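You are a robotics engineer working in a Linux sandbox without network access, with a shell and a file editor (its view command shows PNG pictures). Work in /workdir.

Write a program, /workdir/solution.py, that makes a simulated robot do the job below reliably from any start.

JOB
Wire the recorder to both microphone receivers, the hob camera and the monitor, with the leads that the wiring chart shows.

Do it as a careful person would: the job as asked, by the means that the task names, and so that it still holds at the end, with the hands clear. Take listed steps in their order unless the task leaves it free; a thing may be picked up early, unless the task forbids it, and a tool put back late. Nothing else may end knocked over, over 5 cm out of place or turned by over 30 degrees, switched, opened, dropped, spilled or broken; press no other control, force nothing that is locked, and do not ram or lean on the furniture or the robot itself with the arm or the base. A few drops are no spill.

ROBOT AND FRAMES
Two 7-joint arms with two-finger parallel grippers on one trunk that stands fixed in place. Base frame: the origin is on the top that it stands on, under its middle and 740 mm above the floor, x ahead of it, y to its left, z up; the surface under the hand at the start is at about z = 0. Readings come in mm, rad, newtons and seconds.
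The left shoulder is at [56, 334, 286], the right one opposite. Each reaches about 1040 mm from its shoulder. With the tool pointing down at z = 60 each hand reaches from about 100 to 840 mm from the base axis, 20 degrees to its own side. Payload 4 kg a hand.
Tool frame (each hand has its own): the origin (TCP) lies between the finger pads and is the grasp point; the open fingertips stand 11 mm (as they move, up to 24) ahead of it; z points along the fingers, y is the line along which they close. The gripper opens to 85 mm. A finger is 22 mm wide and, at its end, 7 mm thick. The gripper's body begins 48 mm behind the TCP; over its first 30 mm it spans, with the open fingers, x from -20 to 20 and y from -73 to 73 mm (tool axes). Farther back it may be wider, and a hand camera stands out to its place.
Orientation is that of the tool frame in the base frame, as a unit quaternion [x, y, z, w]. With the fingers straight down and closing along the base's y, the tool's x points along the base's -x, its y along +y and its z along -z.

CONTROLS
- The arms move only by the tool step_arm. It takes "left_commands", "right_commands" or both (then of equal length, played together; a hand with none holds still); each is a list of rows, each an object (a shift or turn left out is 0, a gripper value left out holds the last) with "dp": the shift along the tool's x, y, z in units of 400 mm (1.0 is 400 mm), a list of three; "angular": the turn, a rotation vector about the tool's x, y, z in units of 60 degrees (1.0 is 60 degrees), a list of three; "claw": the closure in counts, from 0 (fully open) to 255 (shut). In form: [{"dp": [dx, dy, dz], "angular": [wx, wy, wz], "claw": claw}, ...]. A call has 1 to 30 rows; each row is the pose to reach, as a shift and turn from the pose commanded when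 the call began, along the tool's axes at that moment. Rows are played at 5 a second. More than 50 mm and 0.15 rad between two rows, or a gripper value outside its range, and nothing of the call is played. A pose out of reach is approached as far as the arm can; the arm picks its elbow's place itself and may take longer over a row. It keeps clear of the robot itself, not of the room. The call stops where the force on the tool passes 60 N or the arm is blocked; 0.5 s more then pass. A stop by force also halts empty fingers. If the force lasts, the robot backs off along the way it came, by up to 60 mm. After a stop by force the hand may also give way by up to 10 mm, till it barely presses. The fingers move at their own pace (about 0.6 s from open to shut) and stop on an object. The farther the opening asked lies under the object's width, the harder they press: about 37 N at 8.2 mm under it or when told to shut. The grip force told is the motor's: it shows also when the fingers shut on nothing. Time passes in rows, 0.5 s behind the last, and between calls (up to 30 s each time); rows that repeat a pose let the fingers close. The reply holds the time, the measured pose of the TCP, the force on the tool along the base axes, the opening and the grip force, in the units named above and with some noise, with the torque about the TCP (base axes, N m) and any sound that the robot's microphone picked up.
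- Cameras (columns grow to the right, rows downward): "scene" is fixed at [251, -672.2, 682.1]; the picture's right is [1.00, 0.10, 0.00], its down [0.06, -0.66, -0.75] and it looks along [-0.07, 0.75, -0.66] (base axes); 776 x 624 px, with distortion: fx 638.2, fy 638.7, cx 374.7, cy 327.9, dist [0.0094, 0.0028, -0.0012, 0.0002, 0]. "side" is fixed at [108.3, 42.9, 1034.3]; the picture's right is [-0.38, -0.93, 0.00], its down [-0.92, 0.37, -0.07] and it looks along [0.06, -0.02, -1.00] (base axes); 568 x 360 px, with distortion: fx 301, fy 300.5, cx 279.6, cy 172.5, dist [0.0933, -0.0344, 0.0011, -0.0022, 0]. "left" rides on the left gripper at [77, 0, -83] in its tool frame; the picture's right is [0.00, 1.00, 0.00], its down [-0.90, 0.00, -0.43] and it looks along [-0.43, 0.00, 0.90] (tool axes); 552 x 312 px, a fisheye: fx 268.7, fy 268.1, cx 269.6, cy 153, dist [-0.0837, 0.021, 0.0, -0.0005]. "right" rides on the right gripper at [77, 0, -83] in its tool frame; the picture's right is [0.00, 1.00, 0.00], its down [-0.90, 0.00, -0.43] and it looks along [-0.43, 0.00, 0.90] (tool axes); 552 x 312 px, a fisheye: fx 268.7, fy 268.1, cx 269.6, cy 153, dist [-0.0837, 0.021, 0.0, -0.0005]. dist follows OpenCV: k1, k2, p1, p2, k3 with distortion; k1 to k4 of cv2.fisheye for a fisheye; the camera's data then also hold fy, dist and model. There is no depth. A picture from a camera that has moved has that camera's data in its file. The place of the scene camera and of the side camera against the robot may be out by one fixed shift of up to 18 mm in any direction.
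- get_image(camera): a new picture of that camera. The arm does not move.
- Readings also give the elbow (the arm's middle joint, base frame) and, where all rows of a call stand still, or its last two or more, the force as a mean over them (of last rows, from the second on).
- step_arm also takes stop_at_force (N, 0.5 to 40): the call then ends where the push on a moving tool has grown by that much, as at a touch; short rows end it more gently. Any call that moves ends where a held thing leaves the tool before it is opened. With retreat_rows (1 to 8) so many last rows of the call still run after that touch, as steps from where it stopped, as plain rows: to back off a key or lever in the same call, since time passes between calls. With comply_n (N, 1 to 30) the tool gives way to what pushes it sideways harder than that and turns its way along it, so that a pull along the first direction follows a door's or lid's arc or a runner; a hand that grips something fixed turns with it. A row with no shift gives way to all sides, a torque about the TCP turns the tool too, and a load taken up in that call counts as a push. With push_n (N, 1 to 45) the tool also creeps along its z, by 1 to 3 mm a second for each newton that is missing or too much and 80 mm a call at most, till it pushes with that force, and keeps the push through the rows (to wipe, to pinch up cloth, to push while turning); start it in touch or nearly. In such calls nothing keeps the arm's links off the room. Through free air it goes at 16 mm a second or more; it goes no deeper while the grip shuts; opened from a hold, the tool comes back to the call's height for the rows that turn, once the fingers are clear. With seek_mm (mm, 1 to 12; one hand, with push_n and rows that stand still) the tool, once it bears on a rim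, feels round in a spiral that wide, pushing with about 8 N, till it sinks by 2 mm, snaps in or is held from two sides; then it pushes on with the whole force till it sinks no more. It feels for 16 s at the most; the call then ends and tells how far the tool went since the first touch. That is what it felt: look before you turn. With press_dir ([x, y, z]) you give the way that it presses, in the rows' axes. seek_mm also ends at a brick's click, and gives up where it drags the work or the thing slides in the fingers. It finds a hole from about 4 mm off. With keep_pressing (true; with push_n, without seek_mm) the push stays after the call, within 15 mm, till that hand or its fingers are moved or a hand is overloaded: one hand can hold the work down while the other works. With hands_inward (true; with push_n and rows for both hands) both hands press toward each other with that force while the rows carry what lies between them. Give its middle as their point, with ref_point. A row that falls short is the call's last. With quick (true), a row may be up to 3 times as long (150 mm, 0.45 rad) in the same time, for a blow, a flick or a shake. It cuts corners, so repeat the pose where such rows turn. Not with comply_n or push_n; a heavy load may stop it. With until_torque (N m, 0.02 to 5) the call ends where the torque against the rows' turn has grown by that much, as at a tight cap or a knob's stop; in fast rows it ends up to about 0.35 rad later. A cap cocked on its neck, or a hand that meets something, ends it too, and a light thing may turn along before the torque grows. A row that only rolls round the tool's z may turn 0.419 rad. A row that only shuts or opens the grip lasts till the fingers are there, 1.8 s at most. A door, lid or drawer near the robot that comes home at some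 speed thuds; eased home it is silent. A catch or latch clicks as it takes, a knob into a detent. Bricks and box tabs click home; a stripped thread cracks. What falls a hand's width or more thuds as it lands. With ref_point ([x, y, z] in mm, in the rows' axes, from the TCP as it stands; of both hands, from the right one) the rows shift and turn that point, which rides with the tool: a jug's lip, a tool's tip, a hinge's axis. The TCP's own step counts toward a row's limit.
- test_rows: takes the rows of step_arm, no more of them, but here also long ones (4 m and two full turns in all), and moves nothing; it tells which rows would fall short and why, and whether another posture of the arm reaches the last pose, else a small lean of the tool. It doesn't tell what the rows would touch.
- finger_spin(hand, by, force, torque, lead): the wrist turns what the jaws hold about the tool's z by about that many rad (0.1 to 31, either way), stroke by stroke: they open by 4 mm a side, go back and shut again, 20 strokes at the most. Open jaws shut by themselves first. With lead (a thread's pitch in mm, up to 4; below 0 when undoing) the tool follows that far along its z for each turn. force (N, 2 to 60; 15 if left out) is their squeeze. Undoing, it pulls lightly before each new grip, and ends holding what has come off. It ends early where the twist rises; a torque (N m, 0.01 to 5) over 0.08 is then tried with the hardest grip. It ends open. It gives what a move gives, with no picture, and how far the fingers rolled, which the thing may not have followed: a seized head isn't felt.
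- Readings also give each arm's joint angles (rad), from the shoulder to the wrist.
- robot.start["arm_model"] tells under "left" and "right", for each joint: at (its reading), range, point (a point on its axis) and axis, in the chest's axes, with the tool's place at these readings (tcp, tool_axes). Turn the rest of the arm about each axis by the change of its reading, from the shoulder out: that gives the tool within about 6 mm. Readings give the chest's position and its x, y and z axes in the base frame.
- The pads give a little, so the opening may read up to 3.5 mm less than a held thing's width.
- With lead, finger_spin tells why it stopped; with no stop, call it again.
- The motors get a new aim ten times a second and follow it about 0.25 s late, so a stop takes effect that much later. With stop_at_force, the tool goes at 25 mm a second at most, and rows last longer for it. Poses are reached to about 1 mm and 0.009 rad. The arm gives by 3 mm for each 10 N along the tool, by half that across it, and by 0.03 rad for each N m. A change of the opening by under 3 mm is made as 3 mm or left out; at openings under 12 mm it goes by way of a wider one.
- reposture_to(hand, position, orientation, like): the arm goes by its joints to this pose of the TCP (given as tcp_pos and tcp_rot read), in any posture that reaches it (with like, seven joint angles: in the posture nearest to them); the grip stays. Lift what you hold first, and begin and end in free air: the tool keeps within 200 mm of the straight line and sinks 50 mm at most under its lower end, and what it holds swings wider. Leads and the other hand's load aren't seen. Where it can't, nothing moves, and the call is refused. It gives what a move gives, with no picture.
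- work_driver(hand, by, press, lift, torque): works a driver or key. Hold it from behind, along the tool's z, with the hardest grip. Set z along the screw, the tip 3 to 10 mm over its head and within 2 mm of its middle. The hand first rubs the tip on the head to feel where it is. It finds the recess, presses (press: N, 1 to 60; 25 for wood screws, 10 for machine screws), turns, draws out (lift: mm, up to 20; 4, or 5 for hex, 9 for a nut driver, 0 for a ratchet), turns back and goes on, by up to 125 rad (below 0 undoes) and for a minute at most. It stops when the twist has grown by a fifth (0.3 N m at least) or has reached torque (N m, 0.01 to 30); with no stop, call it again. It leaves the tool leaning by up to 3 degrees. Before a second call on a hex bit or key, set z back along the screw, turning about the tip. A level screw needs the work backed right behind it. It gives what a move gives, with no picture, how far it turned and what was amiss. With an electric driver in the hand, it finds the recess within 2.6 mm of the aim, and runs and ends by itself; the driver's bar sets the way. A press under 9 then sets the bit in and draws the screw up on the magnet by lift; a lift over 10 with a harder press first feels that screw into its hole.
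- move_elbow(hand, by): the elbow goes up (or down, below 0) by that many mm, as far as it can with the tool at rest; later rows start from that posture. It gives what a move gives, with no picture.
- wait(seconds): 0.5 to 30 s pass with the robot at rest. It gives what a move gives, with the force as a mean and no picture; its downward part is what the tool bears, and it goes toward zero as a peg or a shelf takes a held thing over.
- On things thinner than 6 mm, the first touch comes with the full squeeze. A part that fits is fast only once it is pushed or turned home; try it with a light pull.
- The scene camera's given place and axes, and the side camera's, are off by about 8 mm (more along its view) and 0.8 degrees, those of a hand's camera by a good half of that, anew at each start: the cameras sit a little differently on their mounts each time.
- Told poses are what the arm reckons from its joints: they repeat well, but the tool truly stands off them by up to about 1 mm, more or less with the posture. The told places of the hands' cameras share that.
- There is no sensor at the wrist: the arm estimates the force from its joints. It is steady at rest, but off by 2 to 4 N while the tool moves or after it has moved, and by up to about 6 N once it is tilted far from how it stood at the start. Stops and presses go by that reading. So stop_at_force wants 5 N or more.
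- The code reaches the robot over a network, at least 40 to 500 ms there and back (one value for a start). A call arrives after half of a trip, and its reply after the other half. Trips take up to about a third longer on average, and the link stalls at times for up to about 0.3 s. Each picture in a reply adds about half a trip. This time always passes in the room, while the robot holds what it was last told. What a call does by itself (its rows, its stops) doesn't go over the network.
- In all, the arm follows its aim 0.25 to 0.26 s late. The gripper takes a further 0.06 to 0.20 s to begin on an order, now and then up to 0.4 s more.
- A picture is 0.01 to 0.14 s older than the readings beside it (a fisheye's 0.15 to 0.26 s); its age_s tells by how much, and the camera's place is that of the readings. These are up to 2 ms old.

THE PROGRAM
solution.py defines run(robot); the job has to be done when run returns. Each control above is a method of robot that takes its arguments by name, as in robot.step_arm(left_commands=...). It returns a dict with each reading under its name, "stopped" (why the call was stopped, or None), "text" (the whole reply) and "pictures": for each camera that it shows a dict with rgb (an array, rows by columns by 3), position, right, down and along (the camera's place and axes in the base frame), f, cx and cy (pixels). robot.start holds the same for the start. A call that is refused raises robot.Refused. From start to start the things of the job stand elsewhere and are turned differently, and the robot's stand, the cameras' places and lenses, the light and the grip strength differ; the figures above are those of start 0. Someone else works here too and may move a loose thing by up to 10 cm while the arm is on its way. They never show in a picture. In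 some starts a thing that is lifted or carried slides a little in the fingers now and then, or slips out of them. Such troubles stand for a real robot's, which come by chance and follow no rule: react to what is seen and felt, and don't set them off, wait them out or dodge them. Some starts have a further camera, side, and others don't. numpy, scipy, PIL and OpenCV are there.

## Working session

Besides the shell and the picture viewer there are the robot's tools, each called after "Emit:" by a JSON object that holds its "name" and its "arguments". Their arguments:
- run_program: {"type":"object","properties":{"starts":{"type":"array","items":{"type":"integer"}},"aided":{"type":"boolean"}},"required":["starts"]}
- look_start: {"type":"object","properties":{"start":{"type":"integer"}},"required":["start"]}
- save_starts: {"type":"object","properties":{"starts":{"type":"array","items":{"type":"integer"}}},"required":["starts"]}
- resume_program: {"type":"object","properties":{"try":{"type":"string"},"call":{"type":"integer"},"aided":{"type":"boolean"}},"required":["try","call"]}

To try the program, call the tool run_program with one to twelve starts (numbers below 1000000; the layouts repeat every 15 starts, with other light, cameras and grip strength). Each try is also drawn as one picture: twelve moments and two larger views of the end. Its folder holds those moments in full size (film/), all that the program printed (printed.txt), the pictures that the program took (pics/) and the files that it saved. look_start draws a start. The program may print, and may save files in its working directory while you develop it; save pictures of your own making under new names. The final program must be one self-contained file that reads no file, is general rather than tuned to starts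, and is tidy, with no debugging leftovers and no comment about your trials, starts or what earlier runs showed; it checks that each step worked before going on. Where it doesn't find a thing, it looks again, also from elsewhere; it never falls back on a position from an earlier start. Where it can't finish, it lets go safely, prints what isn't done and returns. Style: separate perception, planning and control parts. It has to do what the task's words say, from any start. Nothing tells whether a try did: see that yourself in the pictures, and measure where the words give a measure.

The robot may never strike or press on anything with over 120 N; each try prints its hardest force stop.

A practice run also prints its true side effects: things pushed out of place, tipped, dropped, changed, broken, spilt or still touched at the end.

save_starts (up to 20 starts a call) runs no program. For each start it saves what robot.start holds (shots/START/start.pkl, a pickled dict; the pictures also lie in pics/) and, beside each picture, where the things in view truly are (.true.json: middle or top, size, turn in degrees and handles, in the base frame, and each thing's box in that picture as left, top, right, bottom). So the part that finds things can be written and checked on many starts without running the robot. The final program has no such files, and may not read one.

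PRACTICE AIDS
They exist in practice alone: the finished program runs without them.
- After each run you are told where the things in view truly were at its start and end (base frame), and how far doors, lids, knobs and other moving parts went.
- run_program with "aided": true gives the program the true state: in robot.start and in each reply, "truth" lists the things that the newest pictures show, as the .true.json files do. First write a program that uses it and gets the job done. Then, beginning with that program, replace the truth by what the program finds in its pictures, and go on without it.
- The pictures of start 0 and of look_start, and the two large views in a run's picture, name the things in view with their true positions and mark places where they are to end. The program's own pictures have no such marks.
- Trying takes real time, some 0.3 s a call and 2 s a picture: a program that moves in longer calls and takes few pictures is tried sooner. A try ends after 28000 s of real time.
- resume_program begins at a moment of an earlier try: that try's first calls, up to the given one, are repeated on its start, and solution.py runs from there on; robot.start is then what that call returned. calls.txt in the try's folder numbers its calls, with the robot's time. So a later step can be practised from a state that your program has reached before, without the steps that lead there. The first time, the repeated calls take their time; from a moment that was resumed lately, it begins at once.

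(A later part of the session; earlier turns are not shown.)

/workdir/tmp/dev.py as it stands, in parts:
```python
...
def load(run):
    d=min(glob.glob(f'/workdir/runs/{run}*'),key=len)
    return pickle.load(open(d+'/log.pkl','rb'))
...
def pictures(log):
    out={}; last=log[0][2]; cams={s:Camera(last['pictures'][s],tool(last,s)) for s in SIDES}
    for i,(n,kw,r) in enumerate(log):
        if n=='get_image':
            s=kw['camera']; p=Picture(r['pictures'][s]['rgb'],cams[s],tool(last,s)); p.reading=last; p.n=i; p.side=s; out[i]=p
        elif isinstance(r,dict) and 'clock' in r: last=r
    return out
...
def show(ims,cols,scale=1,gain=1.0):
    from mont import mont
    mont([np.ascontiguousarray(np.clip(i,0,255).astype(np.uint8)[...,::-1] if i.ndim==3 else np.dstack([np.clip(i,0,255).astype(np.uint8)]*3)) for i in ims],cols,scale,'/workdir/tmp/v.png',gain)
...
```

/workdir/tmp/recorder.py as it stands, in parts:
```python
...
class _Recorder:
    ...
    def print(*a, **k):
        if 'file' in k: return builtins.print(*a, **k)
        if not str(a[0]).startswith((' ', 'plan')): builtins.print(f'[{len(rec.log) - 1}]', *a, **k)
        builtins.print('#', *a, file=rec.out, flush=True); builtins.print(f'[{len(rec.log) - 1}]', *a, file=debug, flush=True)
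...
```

```bash
cd /workdir && sed -n 272,385p src/3c_moves.py
```

```text
        index, back = grid(np.arange(len(way)), (15, 40, 65))
        over = shift(-back) @ way[index]
        down = shift(z=move.plug.shape.height / 2 - (over @ inverse(move.held))[:, 2, 3]) @ over
        steps = np.stack([over, (over + down) / 2, down], axis=1)
        clearance = gap(self.solid, hand_balls(steps, move.opening), HAND_RADII).min(axis=1)
        costs = (np.minimum(self._readiness(move.plug, down @ inverse(move.held), list(self.sockets)), 20)
                 + 0.1 * index + back / 100 + shortfall(clearance, 3, 12, 2)
                 + np.where(self.room.arms[move.side].in_reach(steps).all(axis=1), 0, np.inf))
        best = np.argmin(costs)
        if not np.isfinite(costs[best]):
            return [*way, move.path[GRASP]]
        return [*way[:index[best] + 1], over[best], down[best]]

    def note_failure(self, move):
        self.failed.append(move.path[GRASP])
        if move.held is not None and not move.socket:
            self.dead_ends[move.plug.colour].append(move.path[-1] @ inverse(move.held))

    def note_shift(self, move, pose):
        """Remembers that the plug was brought elsewhere on the table, by a hand that is now at the pose."""
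        plug, twin = move.plug, self._loose_twin(move.plug)
        self.dead_ends[plug.colour].append(plug.pose)
        if plug.shape is VIDEO_ON_EDGE and move.held is not None:
            self.rolled[plug.colour] = np.sign((move.path[-1] @ inverse(move.held))[2, 1])
        moved = shift(*(pose - move.path[GRASP])[:2, 3]) @ plug.pose
        if twin and (self._is_upper(plug) or self._crosses(plug, moved)):
            self.crossed[plug.colour] = moved[:2, 3] - twin.place, self._is_left(plug)

    # ---- a lead's two plugs

    def _loose_twin(self, plug):
        twin = self.table.twin(plug)
        return None if twin is None or twin.socket or plug.socket else twin

    def _crosses(self, plug, poses):
        """Whether the plug would lie on or beyond its twin's axis at the poses."""
        twin = self._loose_twin(plug)
        beside = twin.pose[:2, 1] * np.sign((plug.place - twin.place) @ twin.pose[:2, 1])
        return (poses[..., :2, 3] - twin.place) @ beside < 15

    def _is_upper(self, plug):
        if plug.colour not in self.crossed:
            return False
        return (plug.place - self._loose_twin(plug).place) @ self.crossed[plug.colour][0] > 0

    def _is_left(self, plug):
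        """Whether this is the left one of the two plugs, or was so before they were crossed."""
        if plug.colour in self.crossed:
            return self._is_upper(plug) == self.crossed[plug.colour][1]
        twin = self._loose_twin(plug)
        return (plug.place - twin.place) @ (plug.pose[:2, 1] + twin.pose[:2, 1]) > 0

    def _out_of_turn(self, plug):
        """Of crossed ends the upper is to go first, or it would be lifted along. Otherwise the plug nearer
        the devices is, or the other's cable would come to hang over it."""
        twin = self._loose_twin(plug)
        if twin and plug.colour in self.crossed:
            return 0 if self._is_upper(plug) else 10
        if twin is None or twin.place[0] < plug.place[0] + 10:
            return 0
        return np.interp(self.table.ground.front - twin.place[0], (CRAMPED - 15, CRAMPED + 45), (9, 2))

    def _twist(self, plug, name, names):
        """The left one of two plugs is to go to the left socket, or the lead would come to lie in a curl."""
        if self._loose_twin(plug) is None or len(names) < 2:
            return 0
        is_left_socket = name == max(names, key=lambda other: self.sockets[other].pose[1, 3])
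        return 0 if self._is_left(plug) == is_left_socket else 2.5

    def _entangling(self, plug, poses):
        """The cost of laying the plug beyond its twin, or where that may get to as the lead drags it along."""
        twin = self._loose_twin(plug)
        if twin is None:
            return 0
        body, radii = plug_balls(plug.shape, poses)
        ahead = twin.pose[:3, 0]
        dragged = ((poses[:, :3, 3] - plug.pose[:3, 3]) @ ahead)[:, None, None] * ahead
        blocks = plug_blocks(twin.shape, twin.pose)
        least = np.min([gap(blocks, body - share * dragged, radii) for share in (0.5, 1)], axis=0)
        return np.interp(least, (0, 20), (3, 0)) + self._crosses(plug, poses)

    # ---- helpers

    def _limit(self, plug):
        """What a move of this plug may cost if it is to beat the best one so far."""
        return self.best.cost - self._out_of_turn(plug) if self.best else np.inf

    def _loose(self, but):
        return [part for plug in self.table.plugs if plug is not but for part in plug_blocks(plug.shape, plug.pose)]

    def _cables_over(self, plug, height):
        cables = self.table.cable_points(without=plug)
        return cables[cables[:, 2] > height]

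    # ---- paths

    @staticmethod
    def _approach(grasps):
        """From where the camera has a good view of the spot down to the grasp."""
        above = shift(z=16) @ grasps.grasp
        return [shift(-share * grasps.aside, 0, share * 32) @ above @ shift(z=-share * 48)
                for share in (1, 0.5, 0)] + [grasps.grasp]

    def _slide_out(self, plug, height):
        """The least shift after which the plug can rise to the height without scraping along anything or
        lifting a cable on its nose, and the cost of what remains of that."""
        length, angle = grid((0, 5, 10, 20, 30, 42), rad(np.arange(0, 360, 30)))
        offsets = length[:, None] * np.column_stack([np.cos(angle), np.sin(angle)])
        rising = shift(*offsets.T[..., None], np.linspace(0, height - plug.pose[2, 3], 7)) @ plug.pose
        balls, radii = plug_balls(plug.shape, rising)
        cover = level_gap(self._cables_over(plug, 5), balls[:, 0, 2:], radii[2:], most=3)
        pushed = gap(self._loose(but=plug), balls[:, 0], radii + 8, most=0)
        best = np.argmax(gap(self.solid, balls, radii, most=9).min(axis=1) + 0.6 * cover + 0.2 * pushed - 0.05 * length)
        return offsets[best], length[best] / 40 + np.interp(cover[best], (-3, 1), (8, 0))
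```

```bash
cd /workdir && sed -n 235,416p src/2b_plugs.py; cat tmp/describe.py tmp/recorder.py tmp/t51.py; ls runs/040_start486 runs/040_start486/film
```

```text
    def _guess(self, strength, colour, shape):
        """The place and heading at which the shape's footprint matches the colour best, with its score."""
        fullness = np.nan_to_num(np.minimum(strength / 0.65, 1), nan=0.4)
        half = 0.3 * shape.height if shape.round else shape.height / 2 - 1.5
        footprint = self.ground.open_cells * np.minimum(
            *(self.picture.sample(self.ground.plane(shape.height / 2 + way * half), fullness) for way in (-1, 1)))
        cells = np.argwhere((cv2.blur(footprint, (7, 7)) > 0.46) & self.searched)[:8000]
        if not len(cells):
            return 0, None
        probes, weights = footprint_probes(shape)
        turned = probes @ turn("z", -self.HEADINGS)[:, :2, :2] / self.ground.CELL
        spots = np.float32(cells[:, None] + turned.reshape(-1, 2))[..., ::-1].copy()
        scores = cv2.remap(footprint, spots, None, cv2.INTER_LINEAR).reshape(len(cells), -1, len(probes)) @ weights
        cell, heading = np.unravel_index(np.argmax(scores), scores.shape)
        x, y = self.ground.xs[cells[cell, 0]], self.ground.ys[cells[cell, 1]]
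        pose = shift(x, y, shape.height / 2) @ turn("z", self.HEADINGS[heading])
        return scores.max(), Plug(colour, shape, pose)

    def _hidden_share(self, strength, plug):
        columns, rows = pixels_round(self.picture, plug.shape, plug.pose, -1)[0].T
        return np.isnan(strength[rows, columns]).mean() if len(rows) else 0

    def _find_plugs(self, colour, kind):
        """Guesses at the plugs one by one, and then fits each with the others out of account."""
        strength, guesses = self.strengths[colour], []
        for _ in range(3):
            rest = painted(self.picture, strength, guesses, 0, -0.5)
            score, guess = self._guess(rest, colour, kind)
            if kind is VIDEO:
                edge_score, edge_guess = self._guess(rest, colour, VIDEO_ON_EDGE)
                if edge_score > score + 0.05 or edge_guess and any(map(edge_guess.is_at, self.on_edge)):
                    score, guess = max(score, edge_score), edge_guess
            hidden = self._hidden_share(strength, guess) if guess else 0
            if score < max(0.55 - hidden, 0.22):
                break
            guess.sure = score > 0.55 - 0.3 * min(hidden, 0.5)
            guesses.append(guess)
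        fits = [fit_lying_plug(self.picture, painted(self.picture, strength, set(guesses) - {guess}, np.nan, 0), guess)
                for guess in guesses]
        return [plug for plug in fits if plug]

    def cable_rays(self, strength):
        """The rays through the middle lines of thin stripes in an image of a colour."""
        radius = CABLE_RADIUS * self.picture.camera.focus[0] / self.picture.eye[2]
        stripes = ndimage.gaussian_filter(strength, 0.55 * radius) - ndimage.gaussian_filter(strength, 2 * radius)
        middle = (stripes > 0.12) & (stripes > 0.88 * ndimage.maximum_filter(stripes, 3)) & (strength > 0.25)
        rays = self.picture.rays(np.argwhere(middle)[:, ::-1])
        rays = rays[rays[:, 2] < -0.45]
        return rays[self.picture.shows(self.picture.eye + rays)][:20000]


class Table:
    """What is known of the leads: the plugs in sockets, and the loose plugs and cables seen since the last move."""
    HEIGHTS = np.arange(2.5, 96, 3)
    UNSEEN = 0.3        # how much it speaks for a cable that a look can't see its place

    def __init__(self, sockets, shapes):
        """shapes tells the kind of plug for each colour."""
        self.sockets = sockets
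        self.shapes = shapes
        self.ground = Ground(sockets)
        self.inserted = {}
        self.last_seen = {}     # for each colour, where along the row of devices
        self.on_edge = []       # plugs that the fingers have felt to stand on their edge
        self.looks = []
        self._combine()

    def forget(self, but_last=False):
        """Drops the looks once things have moved."""
        self.looks = self.looks[-1:] if but_last else []
        self._combine()

    def loose(self, colour):
        return [plug for plug in self.plugs if plug.colour == colour]

    def missing(self, colour):
        """Whether a plug of the lead is neither in a socket nor seen on the table."""
        return sum(plug.colour == colour for plug in [*self.inserted.values(), *self.plugs]) < 2

    def draped(self, colour):
        """Whether much of a loose lead is lost to sight at the devices, as it is when its bend lies on one of them."""
        cables = [plug.cable for plug in self.loose(colour)]
        return (len(cables) == 2 and sum(map(len, cables)) * CABLE_STEP < 0.6 * CABLE_LENGTH
                and all(cable[-1, 0] > self.ground.front - 50 for cable in cables))

    def unexplored(self, colour):
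        """The place where most of the lead's cable lies that no close look has shown, or None."""
        points = self.cables[colour]
        points = points[points[:, 2] < 2 * LYING]
        for look in self.looks:
            points = points[(look.picture.distance(points) > CLOSE_LOOK) | ~look.picture.shows(points)]
        if len(points) < 20:
            return None
        return points[np.argmax(KDTree(points).query_ball_point(points, 25, return_length=True))]

    def twin(self, plug):
        """The plug at the lead's other end, or None where that is not known."""
        return next((other for other in [*self.inserted.values(), *self.plugs]
                     if other.colour == plug.colour and other is not plug), None)

    def baseline(self, plug):
        """How far apart along the row of devices the looks were that found the plug."""
        return np.ptp([look.picture.eye[1] for look in self.looks if any(map(plug.is_at, look.plugs))])

    def inspect(self, picture, name, colour):
        """Notes the plug that the picture shows in a socket; gives how far it stands out, or None without one."""
        shape = self.sockets[name].shape
        home = self.sockets[name].pose @ shift(-BODY_HALF)
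        ahead = find_along(picture, colour, shape, home, np.arange(-shape.tip_length - 4, 6, 0.5))
        self.inserted.pop(name, None)
        if ahead is None or not -shape.tip_length - 2 < ahead < 5:
            return None
        self.inserted[name] = Plug(colour, shape, home @ shift(min(ahead, 0)), socket=name)
        return -ahead

    def note_width(self, plug, width):
        """Takes in how wide the fingers found a plug to be."""
        self.on_edge = [other for other in self.on_edge if not other.is_at(plug)]
        if plug.shape is VIDEO and abs(width - VIDEO_ON_EDGE.width) < 1.5:
            self.on_edge.append(plug)

    def add(self, picture):
        self.looks.append(Look(picture, self.ground, self.shapes, self.inserted.values(), self.on_edge))
        self._combine()

    def _combine(self):
        """Takes each plug from the look that shows it best, and the cables from all looks together."""
        self.plugs, self.cables = [], {}
        found = [plug for look in self.looks for plug in look.plugs]
        for plug in sorted(found, key=lambda plug: (not plug.sure, plug.doubt)):
            wanted = len(self.loose(plug.colour)) < 2 if plug.sure else self.missing(plug.colour)
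            if wanted and not any(map(plug.is_at, self.plugs)) and not any(look.refutes(plug) for look in self.looks):
                self.plugs.append(plug)
        for colour in self.shapes:
            images = {look: painted(look.picture, look.strengths[colour], self.loose(colour), np.nan, 2)
                      for look in self.looks}
            self.cables[colour] = np.vstack([np.empty((0, 3))] + [self._locate_cable(look, images) for look in images])
        for plug in self.plugs:
            plug.cable = self._trace(plug)
            if not plug.sure:
                reverse = replace(plug, pose=plug.pose @ turn("z", np.pi))
                if len(cable := self._trace(reverse)) > len(plug.cable) + 6:
                    plug.pose, plug.cable = reverse.pose, cable
            self.last_seen[plug.colour] = np.mean([other.place[1] for other in self.loose(plug.colour)])

    def _locate_cable(self, look, images):
        """Puts the cable of one look at the heights where the other looks show it too; in doubt, on the table."""
        eye, rays = look.picture.eye, look.cable_rays(np.nan_to_num(images[look]))
        points = eye + rays[:, None] * ((self.HEIGHTS - eye[2]) / rays[:, 2:])[..., None]
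        others = [other for other in self.looks if np.linalg.norm(other.picture.eye - eye) > 50]
        support = np.zeros(points.shape[:2])
        for other in others if len(rays) else []:
            seen = np.where(other.picture.shows(points), other.picture.sample(points, images[other]), np.nan)
            support += np.nan_to_num(np.minimum(seen, 0.7), nan=self.UNSEEN) / len(others)
        prior = 0.15 * (self.HEIGHTS == self.HEIGHTS[0]) - 0.0012 * self.HEIGHTS
        points = points[np.arange(len(rays)), np.argmax(support + prior, axis=1)]
        return points[self.ground.is_open(points)]

    def _trace(self, plug):
        """Follows a plug's cable over the table, across short gaps, for as long as it is seen to lie there."""
        cable = self.cables[plug.colour]
        lying = KDTree(cable[cable[:, 2] < LYING, :2])
        points, heading, unseen = [plug.tail[:2]], heading_of(plug.pose) + np.pi, 0
        bends = rad(np.arange(-36, 37, 4))
        while len(points) * CABLE_STEP < 300 and unseen < 3:
            ways = np.column_stack([np.cos(heading + bends), np.sin(heading + bends)])
            probes = points[-1] + ways[:, None] * np.arange(3, 13, 1.5)[:, None]
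            off = np.minimum(lying.query(probes)[0], 5).mean(axis=1)
            best = np.argmin(off + 0.8 * np.abs(bends))
            unseen = unseen + 1 if off[best] > 3.5 else 0
            heading += bends[best]
            points.append(points[-1] + CABLE_STEP * ways[best])
        return np.array(points[:len(points) - unseen])

    def cable_points(self, without=None):
        """Points of all cables, leaving out the traced one of a loose plug."""
        cables = dict(self.cables)
        if without is not None and without.cable is not None:
            own = cables[without.colour]
            traced = KDTree(np.vstack([without.place, (without.place + without.cable[0]) / 2, without.cable]))
            cables[without.colour] = own[(traced.query(own[:, :2])[0] > 6.5) | (own[:, 2] > LYING + 6)]
        return np.vstack(list(cables.values()))


def describe(m):
    if m is None: return 'NONE'
    g=m.path[GRASP]; e=m.path[-1]; hd=lambda T:np.degrees(np.arctan2(-T[0,1],T[1,1])+0)
    return f"{m.cost:.1f} {m.side[0]} {m.plug.colour} {'cable' if m.width<6 else 'pin' if m.width<7 else 'edge' if m.width==12 else 'ENDS' if m.width>40 else 'body'} plug{m.plug.place.round()} h{np.degrees(heading_of(m.plug.pose)):.0f} spot{m.spot.round()} hand{hd(g):.0f} tilt{np.degrees(np.arcsin(-g[2,0])):.0f} open{m.opening:.0f} -> {m.socket or e[:2,3].round()} h{hd(e):.0f}"


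# ---- development only: records every call
import pickle as _pickle, time as _time, traceback as _traceback
_plain_run = run
class _Recorder:
    def __init__(s, robot):
        s._robot = robot; s.start = robot.start; s.Refused = robot.Refused; s.log = [('start', {}, robot.start)]
        s.out = open('trace.txt', 'w'); s.cpu = _time.process_time()
    def __getattr__(s, name):
        def call(**kw):
            cpu = _time.process_time() - s.cpu
            try:
                r = getattr(s._robot, name)(**kw)
            except s.Refused as e:
                s.log.append((name, kw, str(e))); print(len(s.log) - 1, name, 'REFUSED', e, file=s.out, flush=True); raise
            s.log.append((name, kw, r)); s.cpu = _time.process_time()
            h = kw.get('hand') or kw.get('camera') or ('left' if 'left_commands' in kw else 'right')
            opts = {k: v for k, v in kw.items() if k in ('stop_at_force', 'push_n', 'seek_mm')}
            extra = {k: str(v)[:90] for k, v in r.items() if not k.startswith(('left_', 'right_', 'chest', 'left joints', 'right joints', 'taken')) and k not in ('text', 'clock', 'stopped', 'pictures', 'truth', 'stops so far')}
            print(len(s.log) - 1, name[:6], h[0], r.get('clock', ''), f'cpu{cpu:.1f}' if cpu > 0.5 else '', opts or '', r.get(h + '_tcp_pos', ''), r.get(h + '_wrist_force', ''), r.get(h + '_width', ''), extra or '',
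                  r['text'][:150] if name == 'test_rows' else '', file=s.out, flush=True)
            return r
        return call
def run(robot):
    global print
    import builtins
    rec = _Recorder(robot); debug = open('debug.txt', 'w')
    def print(*a, **k):
        if 'file' in k: return builtins.print(*a, **k)
        if not str(a[0]).startswith((' ', 'plan')): builtins.print(f'[{len(rec.log) - 1}]', *a, **k)
        builtins.print('#', *a, file=rec.out, flush=True); builtins.print(f'[{len(rec.log) - 1}]', *a, file=debug, flush=True)
    try:
        _plain_run(rec)
    except Exception:
        print(_traceback.format_exc())
    finally:
        _pickle.dump(rec.log, open('log.pkl', 'wb'))
import sys; sys.path.insert(0,'/workdir/tmp')
from dev import *
import re
ims=[]
for run in sys.argv[1:]:
    P=pictures(load(run)); d=glob.glob(f'/workdir/runs/{run}')[0]
    marks=[int(re.match(r'\[(\d+)',l)[1]) for l in open(d+'/debug.txt') if '] plan' in l]
    over=[n for n,p in P.items() if p.eye[2]>330]
    sel=[]
    for m in marks[1:4]:
        prev=[n for n in over if n<m][-2:]
        sel.append(min(prev,key=lambda n:abs(P[n].eye[1]-130)))
    sel.append(max(P))
    for n in sel:
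        im=np.ascontiguousarray(np.clip(P[n].rgb[:240,80:470]*1.3,0,255).astype(np.uint8)); cv2.putText(im,f'{run[4:]}:{n}',(3,235),0,0.5,(255,0,255),1); ims.append(im)
show(ims,4,1.0,1.0)
runs/040_start486:
calls.txt
film
film.png
pics
printed.txt
solution.py

runs/040_start486/film:
00_0s.png
01_48s.png
02_133s.png
03_208s.png
04_340s.png
05_528s.png
06_819s.png
07_1010s.png
08_1246s.png
09_1539s.png
10_2105s.png
11_2409s.png
```

Emit:
{"name": "look_start", "arguments": {"start": 6}}

```text
clock: 0.0
left_tcp_pos: [447.2, 628.9, 312.6]
left_tcp_rot: [0.0, 1.0, 0.0, 0.0]
left_wrist_force: [0.0, 0.0, 0.0]
left_torque: [0.0, 0.0, 0.0]
left_width: 85.3
left_gripper_force: 0.0
left_joint angles: [-0.389, 0.45, 0.442, 1.29, -0.188, 1.442, -2.325]
left_elbow: [228.9, 405.9, 663.9]
right_tcp_pos: [372.2, 54.3, 334.3]
right_tcp_rot: [0.0, 1.0, 0.001, -0.001]
right_wrist_force: [0.0, 0.0, 0.0]
right_torque: [0.0, 0.0, 0.0]
right_width: 85.3
right_gripper_force: 0.0
right_joint angles: [0.913, 0.445, 0.049, 1.196, -0.023, 1.503, 2.274]
right_elbow: [175.0, -189.9, 665.1]
chest position: [0.2, 0.0, 285.9]
chest axes: [[1.0, 0.0004, 0.0], [-0.0004, 1.0, 0.0], [0.0, 0.0, 1.0]]
pictures: runs/042_start6/pics/000_scene.png, runs/042_start6/pics/000_right.png, runs/042_start6/pics/000_left.png, runs/042_start6/pics/000_side.png
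```

```bash
cd /workdir && ls runs/037_start306 && cat runs/037_start306/debug.txt | cut -c1-200 && python tmp/t51.py 037_start306 027_start96 026_start81 && ls tmp/v.png
```

```text
calls.txt
debug.txt
film
film.png
log.pkl
pics
printed.txt
solution.py
survey.pkl
trace.txt
[138] The blue lead: something lies in the place that was to be free.
[578] All four leads are plugged in at both ends.
tmp/v.png
```

View /workdir/runs/042_start6/pics/000_scene.png

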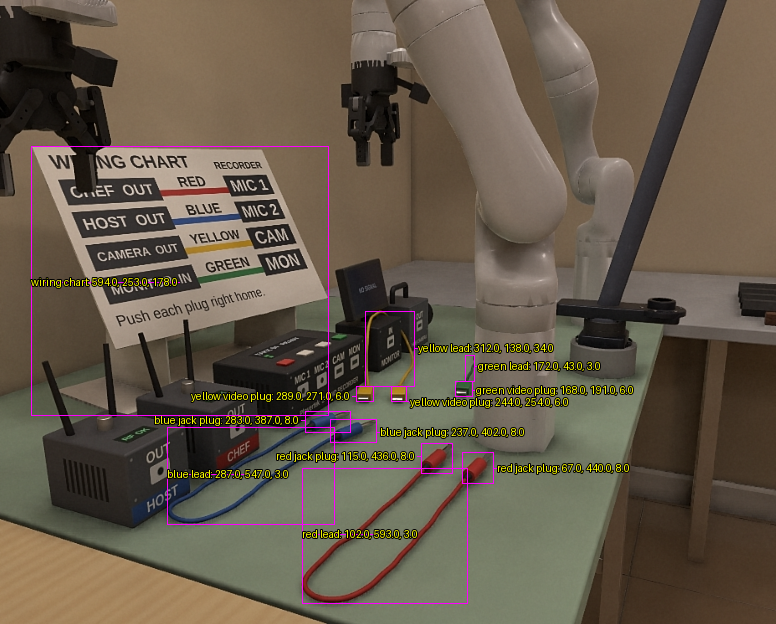

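```bash
cd /workdir && grep -h "plan" runs/027_start96/debug.txt runs/026_start81/debug.txt | cut -c1-200; python tmp/t51.py 027_start96 026_start81; cat tmp/dev.py; ls runs | grep -E "start(6|21|36|66|81|96|156|186|306|456|486)$"
```

```text
[79] plan 12.3 r blue pin plug[288. 396.] h-107 spot[282. 371.] hand-122 tilt-30 open26 -> [222. 459.] h-87
[111] plan 9.4 l blue pin plug[247. 496.] h-93 spot[246. 459.] hand-93 tilt30 open14 -> [179. 511.] h-93
[139] plan 8.5 l blue cable plug[168. 537.] h-102 spot[177. 582.] hand-88 tilt10 open20 -> [105. 605.] h-88
[164] plan 12.8 l blue pin plug[104. 555.] h-90 spot[104. 518.] hand-90 tilt30 open14 -> [180. 570.] h-90
[189] plan 1.1 l blue body plug[183. 591.] h-82 spot[182. 595.] hand-82 tilt10 open28 -> HOST h-0
[220] plan 7.5 l blue pin plug[138. 549.] h-59 spot[157. 517.] hand-59 tilt30 open19 -> [193. 567.] h-59
[244] plan 4.7 l blue body plug[181. 587.] h-54 spot[179. 590.] hand-54 tilt0 open28 -> MIC 2 h-0
[285] plan 8.3 l red body plug[ 68. 449.] h-94 spot[ 68. 447.] hand-94 tilt30 open28 -> CHEF h-0
[319] plan 9.3 l red body plug[115. 439.] h-111 spot[114. 436.] hand-111 tilt40 open28 -> [204. 330.] h-111
[346] plan 4.4 r red body plug[202. 322.] h-81 spot[201. 326.] hand-81 tilt0 open28 -> MIC 1 h-0
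[396] plan 11.4 r yellow ENDS plug[291. 271.] h111 spot[276. 271.] hand13 tilt6 open55 -> [204. 157.] h-7
[428] plan 2.4 l yellow body plug[224. 165.] h147 spot[227. 163.] hand-33 tilt-15 open34 -> CAMERA h180
[459] plan 3.0 r yellow body plug[244. 202.] h116 spot[245. 198.] hand-64 tilt-5 open34 -> CAM h180
[500] plan 2.9 l green body plug[168. 190.] h101 spot[168. 187.] hand101 tilt15 open34 -> MONITOR h-0
[532] plan 3.1 r green body plug[121. 181.] h99 spot[122. 177.] hand99 tilt10 open34 -> MON h-0
[98] plan 12.4 r blue pin plug[288. 397.] h-107 spot[282. 372.] hand-122 tilt-30 open26 -> [221. 460.] h-87
[132] plan 7.8 l blue pin plug[224. 493.] h-104 spot[215. 458.] hand-104 tilt30 open19 -> [154. 509.] h-104
[139] plan 8.1 l blue pin plug[246. 493.] h-93 spot[244. 457.] hand-93 tilt30 open19 -> [178. 509.] h-93
[163] plan 7.8 l blue body plug[168. 536.] h-103 spot[170. 538.] hand-73 tilt20 open45 -> HOST h-0
[188] plan 2.5 l blue body plug[221. 597.] h-85 spot[221. 600.] hand-85 tilt10 open28 -> HOST h-0
[216] plan 8.9 l blue body plug[174. 526.] h-100 spot[174. 523.] hand-100 tilt40 open28 -> [222. 338.] h-100
[240] plan 3.9 r blue body plug[220. 326.] h-97 spot[221. 330.] hand-97 tilt0 open28 -> MIC 2 h-0
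[280] plan 4.5 l red body plug[116. 445.] h-94 spot[117. 443.] hand-79 tilt30 open35 -> CHEF h-0
[311] plan 8.3 l red body plug[ 67. 447.] h-91 spot[ 67. 444.] hand-91 tilt40 open28 -> [120. 599.] h-91
[337] plan 5.6 l red body plug[ 66. 541.] h-121 spot[ 68. 544.] hand-121 tilt10 open28 -> MIC 1 h-0
[373] plan 11.5 r yellow ENDS plug[290. 271.] h111 spot[276. 272.] hand13 tilt12 open55 -> [201. 157.] h-7
[402] plan 2.6 l yellow body plug[224. 155.] h155 spot[226. 154.] hand-25 tilt-15 open34 -> CAMERA h180
[437] plan 3.0 r yellow body plug[241. 212.] h114 spot[243. 208.] hand-66 tilt-5 open34 -> CAM h180
[477] plan 2.9 l green body plug[169. 190.] h101 spot[169. 188.] hand101 tilt15 open34 -> MONITOR h-0
[509] plan 3.1 r green body plug[121. 180.] h99 spot[122. 176.] hand99 tilt10 open34 -> MON h-0
import pickle,time,sys,glob,os
os.system(f'cat /workdir/src/[1-5]*.py > /workdir/tmp/m{os.getpid()}.tmp; mv /workdir/tmp/m{os.getpid()}.tmp /workdir/tmp/main.py')
sys.path.insert(0,'/workdir/tmp')
from main import *
import main
np.set_printoptions(precision=2,suppress=True,linewidth=180)
def load(run):
    d=min(glob.glob(f'/workdir/runs/{run}*'),key=len)
    return pickle.load(open(d+'/log.pkl','rb'))
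def tool(r,s): return frame(r[s+'_tcp_pos'],Rotation.from_quat(r[s+'_tcp_rot']).as_matrix())
def pictures(log):
    out={}; last=log[0][2]; cams={s:Camera(last['pictures'][s],tool(last,s)) for s in SIDES}
    for i,(n,kw,r) in enumerate(log):
        if n=='get_image':
            s=kw['camera']; p=Picture(r['pictures'][s]['rgb'],cams[s],tool(last,s)); p.reading=last; p.n=i; p.side=s; out[i]=p
        elif isinstance(r,dict) and 'clock' in r: last=r
    return out
def truth(start):
    import json
    T={}
    for f in glob.glob(f'/workdir/shots/{start%15}/pics/*.true.json'):
        for t in json.load(open(f))['things']:
            if 'plug' in t['name']:
                h=rad(t['yaw']+90); back=10 if 'jack' in t['name'] else -0.5
                T[(t['name'].split()[0],t['centre'][0]-back*np.cos(h),t['centre'][1]-back*np.sin(h))]=wrap(h)
    return [(*k,v) for k,v in T.items()]
def show(ims,cols,scale=1,gain=1.0):
    from mont import mont
    mont([np.ascontiguousarray(np.clip(i,0,255).astype(np.uint8)[...,::-1] if i.ndim==3 else np.dstack([np.clip(i,0,255).astype(np.uint8)]*3)) for i in ims],cols,scale,'/workdir/tmp/v.png',gain)
def surveyed(run):
    P=list(pictures(load(run)).values())
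    k=[i for i,p in enumerate(P) if i>5 and p.eye[2]>350 and abs(p.tool[2,2])>.95][0]
    S=[p for p in P[:k] if abs(p.tool[2,2])>.62]
    d=min(glob.glob(f'/workdir/runs/{run}*'),key=len)+'/survey.pkl'
    if os.path.exists(d):
        cams,poses=pickle.load(open(d,'rb'))
        for p in P: p.camera.mount,p.camera.ground=cams[p.side]
        return P,{n:Socket(JACK if r else VIDEO,T,[]) for n,(r,T) in poses.items()}
    N=name_sockets(locate_sockets([s for p in S for s in find_plates(p)])); measure_ground(S,N)
    pickle.dump(({p.side:(p.camera.mount,p.camera.ground) for p in P},{n:(s.shape.round,s.pose) for n,s in N.items()}),open(d,'wb'))
    return P,N
def draw(p,blocks,k=3,gain=1.6):
    im=np.clip(cv2.resize(p.rgb,None,fx=k,fy=k,interpolation=cv2.INTER_CUBIC)*gain,0,255).astype(np.uint8)
    for x,y,top,hx,hy,r,h,bot in blocks:
        if hy>500: continue
        T=shift(x,y,0)@turn('z',h); hx+=r; hy+=r
        c=np.array([[-hx,-hy],[hx,-hy],[hx,hy],[-hx,hy],[-hx,-hy]])
        L=[(np.r_[a,top],np.r_[b,top]) for a,b in zip(c,c[1:])]+[(np.r_[a,max(bot,0)],np.r_[a,top]) for a in c[[0,3]]]
        for a,b in L:
            cv2.polylines(im,[np.int32((p.project(place(T,np.linspace(a,b,10)))+.5)*k-.5)],False,(255,0,255),1)
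    return im
SH=dict(red=JACK,blue=JACK,yellow=VIDEO,green=VIDEO); ROWS=dict(zip(SH,CHART_ROWS))
def describe(m):
    if m is None: return 'NONE'
    g=m.path[GRASP]; e=m.path[-1]; hd=lambda T:np.degrees(np.arctan2(-T[0,1],T[1,1])+0)
    return f"{m.cost:.1f} {m.side} {'cable' if m.width<6 else 'body'} plug{m.plug.place.round()} h{np.degrees(heading_of(m.plug.pose)):.0f} spot{m.spot.round()} hand{hd(g):.0f} tilt{np.degrees(np.arcsin(-g[2,0])):.0f} open{m.opening:.0f} -> {m.socket or e[:2,3].round()} h{hd(e):.0f} q{m.posture.round(1)}"
013_start6
021_start21
024_start36
025_start66
026_start81
027_start96
028_start156
029_start186
036_start306
037_start306
039_start456
040_start486
041_start156
041_start186
041_start21
041_start36
041_start6
041_start66
041_start81
041_start96
042_start6
```

View /workdir/tmp/v.png

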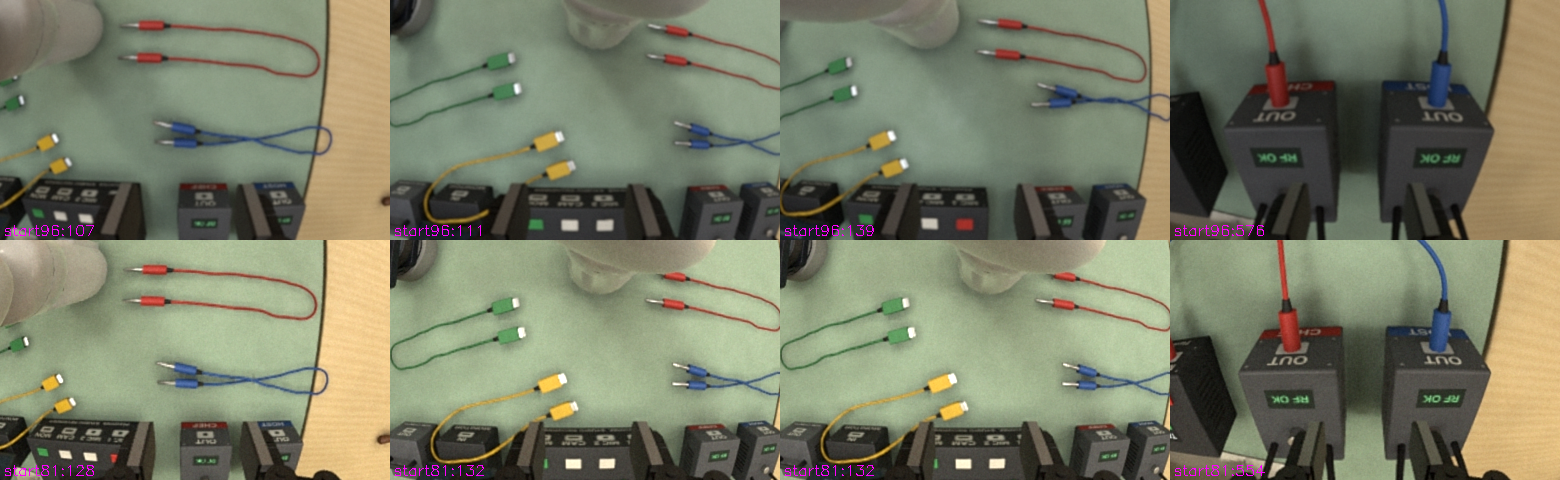

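```bash
cd /workdir && grep -h "yellow\|green" runs/013_start6/debug.txt runs/021_start21/debug.txt runs/024_start36/debug.txt runs/025_start66/debug.txt runs/028_start156/debug.txt runs/029_start186/debug.txt 2>&1| cut -c1-170 | head -70; cat runs/040_start486/printed.txt runs/039_start456/printed.txt
```

```text
grep: runs/013_start6/debug.txt: No such file or directory
grep: runs/021_start21/debug.txt: No such file or directory
[359] plan 10.3 r yellow ENDS plug[290. 272.] h112 spot[275. 272.] hand14 tilt6 open55 -> [202. 157.] h-6
[366]   -> 9.1 r yellow ENDS plug[290. 272.] h112 spot[275. 272.] hand14 tilt12 open55 -> [200. 158.] h-6
[388] plan 3.3 l yellow body plug[246. 254.] h111 spot[247. 251.] hand111 tilt10 open34 -> CAMERA h0
[395]   -> 2.4 l yellow body plug[243. 255.] h111 spot[245. 251.] hand111 tilt10 open34 -> CAMERA h0
[421] plan 8.1 l yellow cable plug[195. 145.] h119 spot[216. 110.] hand125 tilt10 open20 -> [230.  63.] h125
[426]   -> 7.3 l yellow cable plug[193. 147.] h120 spot[219. 103.] hand124 tilt10 open20 -> [233.  57.] h124
[447] plan 8.0 l yellow body plug[195. 119.] h141 spot[186. 128.] hand126 tilt20 open41 -> [218. 144.] h101
[453]   -> 7.3 l yellow body plug[190. 122.] h140 spot[181. 131.] hand125 tilt20 open41 -> [218. 147.] h100
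[462] The yellow lead: the fingers hold 12.5 mm instead of 21.0 mm.
[471] plan 6.9 l yellow edge plug[194. 115.] h140 spot[194. 114.] hand140 tilt15 open25 -> [226. 115.] h40
[476]   -> 6.4 l yellow edge plug[194. 115.] h140 spot[194. 114.] hand140 tilt15 open25 -> [211. 115.] h140
[496] plan 7.1 l yellow edge plug[205. 144.] h138 spot[205. 145.] hand123 tilt20 open32 -> [246. 124.] h38
[502]   -> 6.4 l yellow edge plug[205. 144.] h138 spot[205. 143.] hand138 tilt15 open25 -> [226. 204.] h38
[512] The yellow lead: the fingers hold 15.2 mm instead of 12.0 mm.
[520] plan 7.4 l yellow edge plug[203. 145.] h140 spot[202. 145.] hand-40 tilt-20 open25 -> [211. 225.] h-40
[524]   -> 6.6 l yellow body plug[203. 144.] h140 spot[203. 144.] hand-40 tilt-20 open34 -> [223. 137.] h-60
[533] The yellow lead: the fingers hold 23.2 mm instead of 21.0 mm.
[540] plan 7.7 l yellow edge plug[203. 144.] h140 spot[192. 153.] hand140 tilt20 open25 -> [236. 213.] h40
[546]   -> 9.6 l yellow edge plug[203. 144.] h140 spot[209. 139.] hand170 tilt10 open42 -> [221. 181.] h40
[555] The yellow lead: the fingers hold 0.0 mm instead of 12.0 mm.
[564] plan 6.8 l yellow edge plug[219. 182.] h129 spot[220. 181.] hand129 tilt15 open25 -> [222. 181.] h29
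[570]   -> 6.5 l yellow edge plug[219. 182.] h129 spot[220. 181.] hand129 tilt15 open25 -> [242. 241.] h29
[580] The yellow lead: the fingers hold 14.4 mm instead of 12.0 mm.
[589] plan 7.5 l yellow cable plug[218. 180.] h130 spot[250. 141.] hand-38 tilt-10 open29 -> [218.  78.] h-38
[594]   -> 6.5 l yellow cable plug[219. 180.] h130 spot[245. 149.] hand-56 tilt-10 open20 -> [216. 114.] h-56
[613] plan 7.4 l yellow edge plug[194. 152.] h137 spot[193. 153.] hand-43 tilt-20 open25 -> [210. 133.] h-43
[618]   -> 8.5 l yellow cable plug[194. 152.] h137 spot[223. 129.] hand-31 tilt0 open20 -> [235.  86.] h-31
[637] plan 7.0 r yellow body plug[193. 113.] h146 spot[200. 108.] hand-34 tilt-10 open34 -> CAM h-180
[646]   -> 5.7 r yellow body plug[193. 114.] h146 spot[200. 110.] hand-34 tilt-10 open29 -> CAM h-180
[655] The yellow lead: the fingers hold 22.8 mm instead of 21.0 mm.
[668] plan 3.0 l green body plug[159. 190.] h103 spot[160. 188.] hand103 tilt15 open34 -> MONITOR h0
[673]   -> 2.1 l green body plug[157. 191.] h103 spot[158. 189.] hand103 tilt15 open34 -> MONITOR h0
[680] The green lead: the fingers met something 5 mm too early.
[689] plan 4.0 l green body plug[158. 190.] h104 spot[159. 187.] hand104 tilt15 open34 -> MONITOR h0
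[694]   -> 3.2 l green body plug[157. 192.] h103 spot[158. 189.] hand103 tilt15 open34 -> MONITOR h0
[720] plan 3.1 r green body plug[118. 181.] h92 spot[118. 178.] hand92 tilt10 open34 -> MON h0
[732]   -> 0.7 r green body plug[117. 184.] h92 spot[117. 180.] hand92 tilt10 open34 -> MON h0
[882] plan 7.2 l yellow cable plug[184. 119.] h144 spot[242.  66.] hand105 tilt10 open20 -> [173.  -8.] h105
[887]   -> 6.6 l yellow cable plug[184. 119.] h144 spot[236.  75.] hand112 tilt10 open20 -> [188. -15.] h112
[906] plan 4.0 r yellow body plug[122.  50.] h160 spot[126.  48.] hand-20 tilt-5 open34 -> CAM h-180
[915]   -> 2.0 r yellow body plug[125.  48.] h159 spot[128.  46.] hand-21 tilt-5 open34 -> CAM h-180
[924] The yellow lead: the fingers hold 12.2 mm instead of 21.0 mm.
[931] plan 7.0 r yellow cable plug[121.  47.] h161 spot[166.  32.] hand-28 tilt0 open20 -> [188.  -7.] h-28
[935]   -> 6.7 r yellow cable plug[121.  46.] h161 spot[166.  31.] hand-28 tilt0 open20 -> [188.  -8.] h-28
[952] plan 7.1 r yellow edge plug[112.  21.] h176 spot[111.  21.] hand-4 tilt-20 open25 -> [127.  21.] h-4
[955]   -> 7.0 r yellow body plug[111.  21.] h177 spot[109.  22.] hand-3 tilt-30 open34 -> [147.  18.] h-23
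[964] The yellow lead: the fingers hold 12.2 mm instead of 21.0 mm.
[970] plan 7.0 r yellow edge plug[111.  18.] h178 spot[115.  18.] hand178 tilt10 open25 -> [133.  13.] h158
[977]   -> 6.4 r yellow edge plug[111.  18.] h178 spot[115.  18.] hand178 tilt10 open25 -> [153.  33.] h158
[1006] plan 4.3 r yellow body plug[109.  16.] h178 spot[113.  15.] hand-167 tilt5 open41 -> CAM h0
[1016]   -> 2.5 r yellow body plug[109.  16.] h178 spot[113.  15.] hand-167 tilt5 open41 -> CAM h0
[1025] The yellow lead: the fingers hold 12.2 mm instead of 21.0 mm.
[1042] plan 4.9 r yellow body plug[110.   8.] h-177 spot[114.   9.] hand-177 tilt5 open34 -> CAM h0
[1052]   -> 6.2 r yellow cable plug[109.  12.] h-172 spot[146.  16.] hand-180 tilt0 open20 -> [146.  86.] h-180
[1061] The yellow lead: the fingers hold 6.5 mm instead of 4.6 mm.
[1079] plan 7.2 l yellow edge plug[111.  15.] h-178 spot[110.  15.] hand-178 tilt20 open25 -> [132.  -1.] h-158
[1087]   -> 6.5 l yellow edge plug[110.  15.] h-175 spot[110.  16.] hand170 tilt15 open32 -> [133.  -0.] h-155
[1108] plan 6.9 l yellow edge plug[112.  17.] h-179 spot[111.  17.] hand-179 tilt20 open25 -> [132.   1.] h-159
[1114]   -> 6.8 l yellow edge plug[112.  17.] h-179 spot[111.  17.] hand-179 tilt20 open25 -> [137.  66.] h-139
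[1139] plan 3.9 r yellow body plug[97. 96.] h179 spot[101.  96.] hand-1 tilt-5 open34 -> CAM h-180
[1148]   -> 1.9 r yellow body plug[97. 96.] h179 spot[101.  96.] hand-1 tilt-5 open34 -> CAM h-180
[1157] The yellow lead: the fingers hold 12.2 mm instead of 21.0 mm.
[1164] plan 7.0 r yellow edge plug[97. 93.] h-180 spot[101.  93.] hand-180 tilt10 open25 -> [137.  63.] h-140
[1172]   -> 6.2 r yellow edge plug[97. 93.] h-180 spot[101.  93.] hand-180 tilt5 open25 -> [138.  49.] h-120
[1191] plan 6.7 r yellow cable plug[88. 72.] h179 spot[125.  72.] hand-3 tilt0 open20 -> [125. 117.] h-3
[1195]   -> 2.6 r yellow body plug[89. 72.] h179 spot[93. 72.] hand-1 tilt-5 open34 -> CAM h-180
[1204] The yellow lead: the fingers hold 12.2 mm instead of 21.0 mm.
[1326] plan 7.6 l yellow edge plug[87. 70.] h180 spot[86. 70.] hand180 tilt20 open25 -> [132.  54.] h-160
The blue lead: something lies in the place that was to be free.
All four leads are plugged in at both ends.
The blue lead: something lies in the place that was to be free.
The blue lead: the plug did not go home.
The yellow lead: the plug is back to front.
All four leads are plugged in at both ends.
```

```bash
cd /workdir && cat > tmp/t57.py <<'E'
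import sys; sys.path.insert(0,'/workdir/tmp')
from dev import *
run,a,b=sys.argv[1],int(sys.argv[2]),int(sys.argv[3])
P=pictures(load(run)); ims=[]
for n,p in P.items():
    if a<=n<=b:
        im=np.ascontiguousarray(np.clip(p.rgb*1.3,0,255).astype(np.uint8)); cv2.putText(im,f'{n}',(3,305),0,0.7,(255,0,255),2); ims.append(im)
print(len(ims)); show(ims,4,0.72,1.0)
E
python tmp/t57.py 027_start96 385 505
```

```text
16
```

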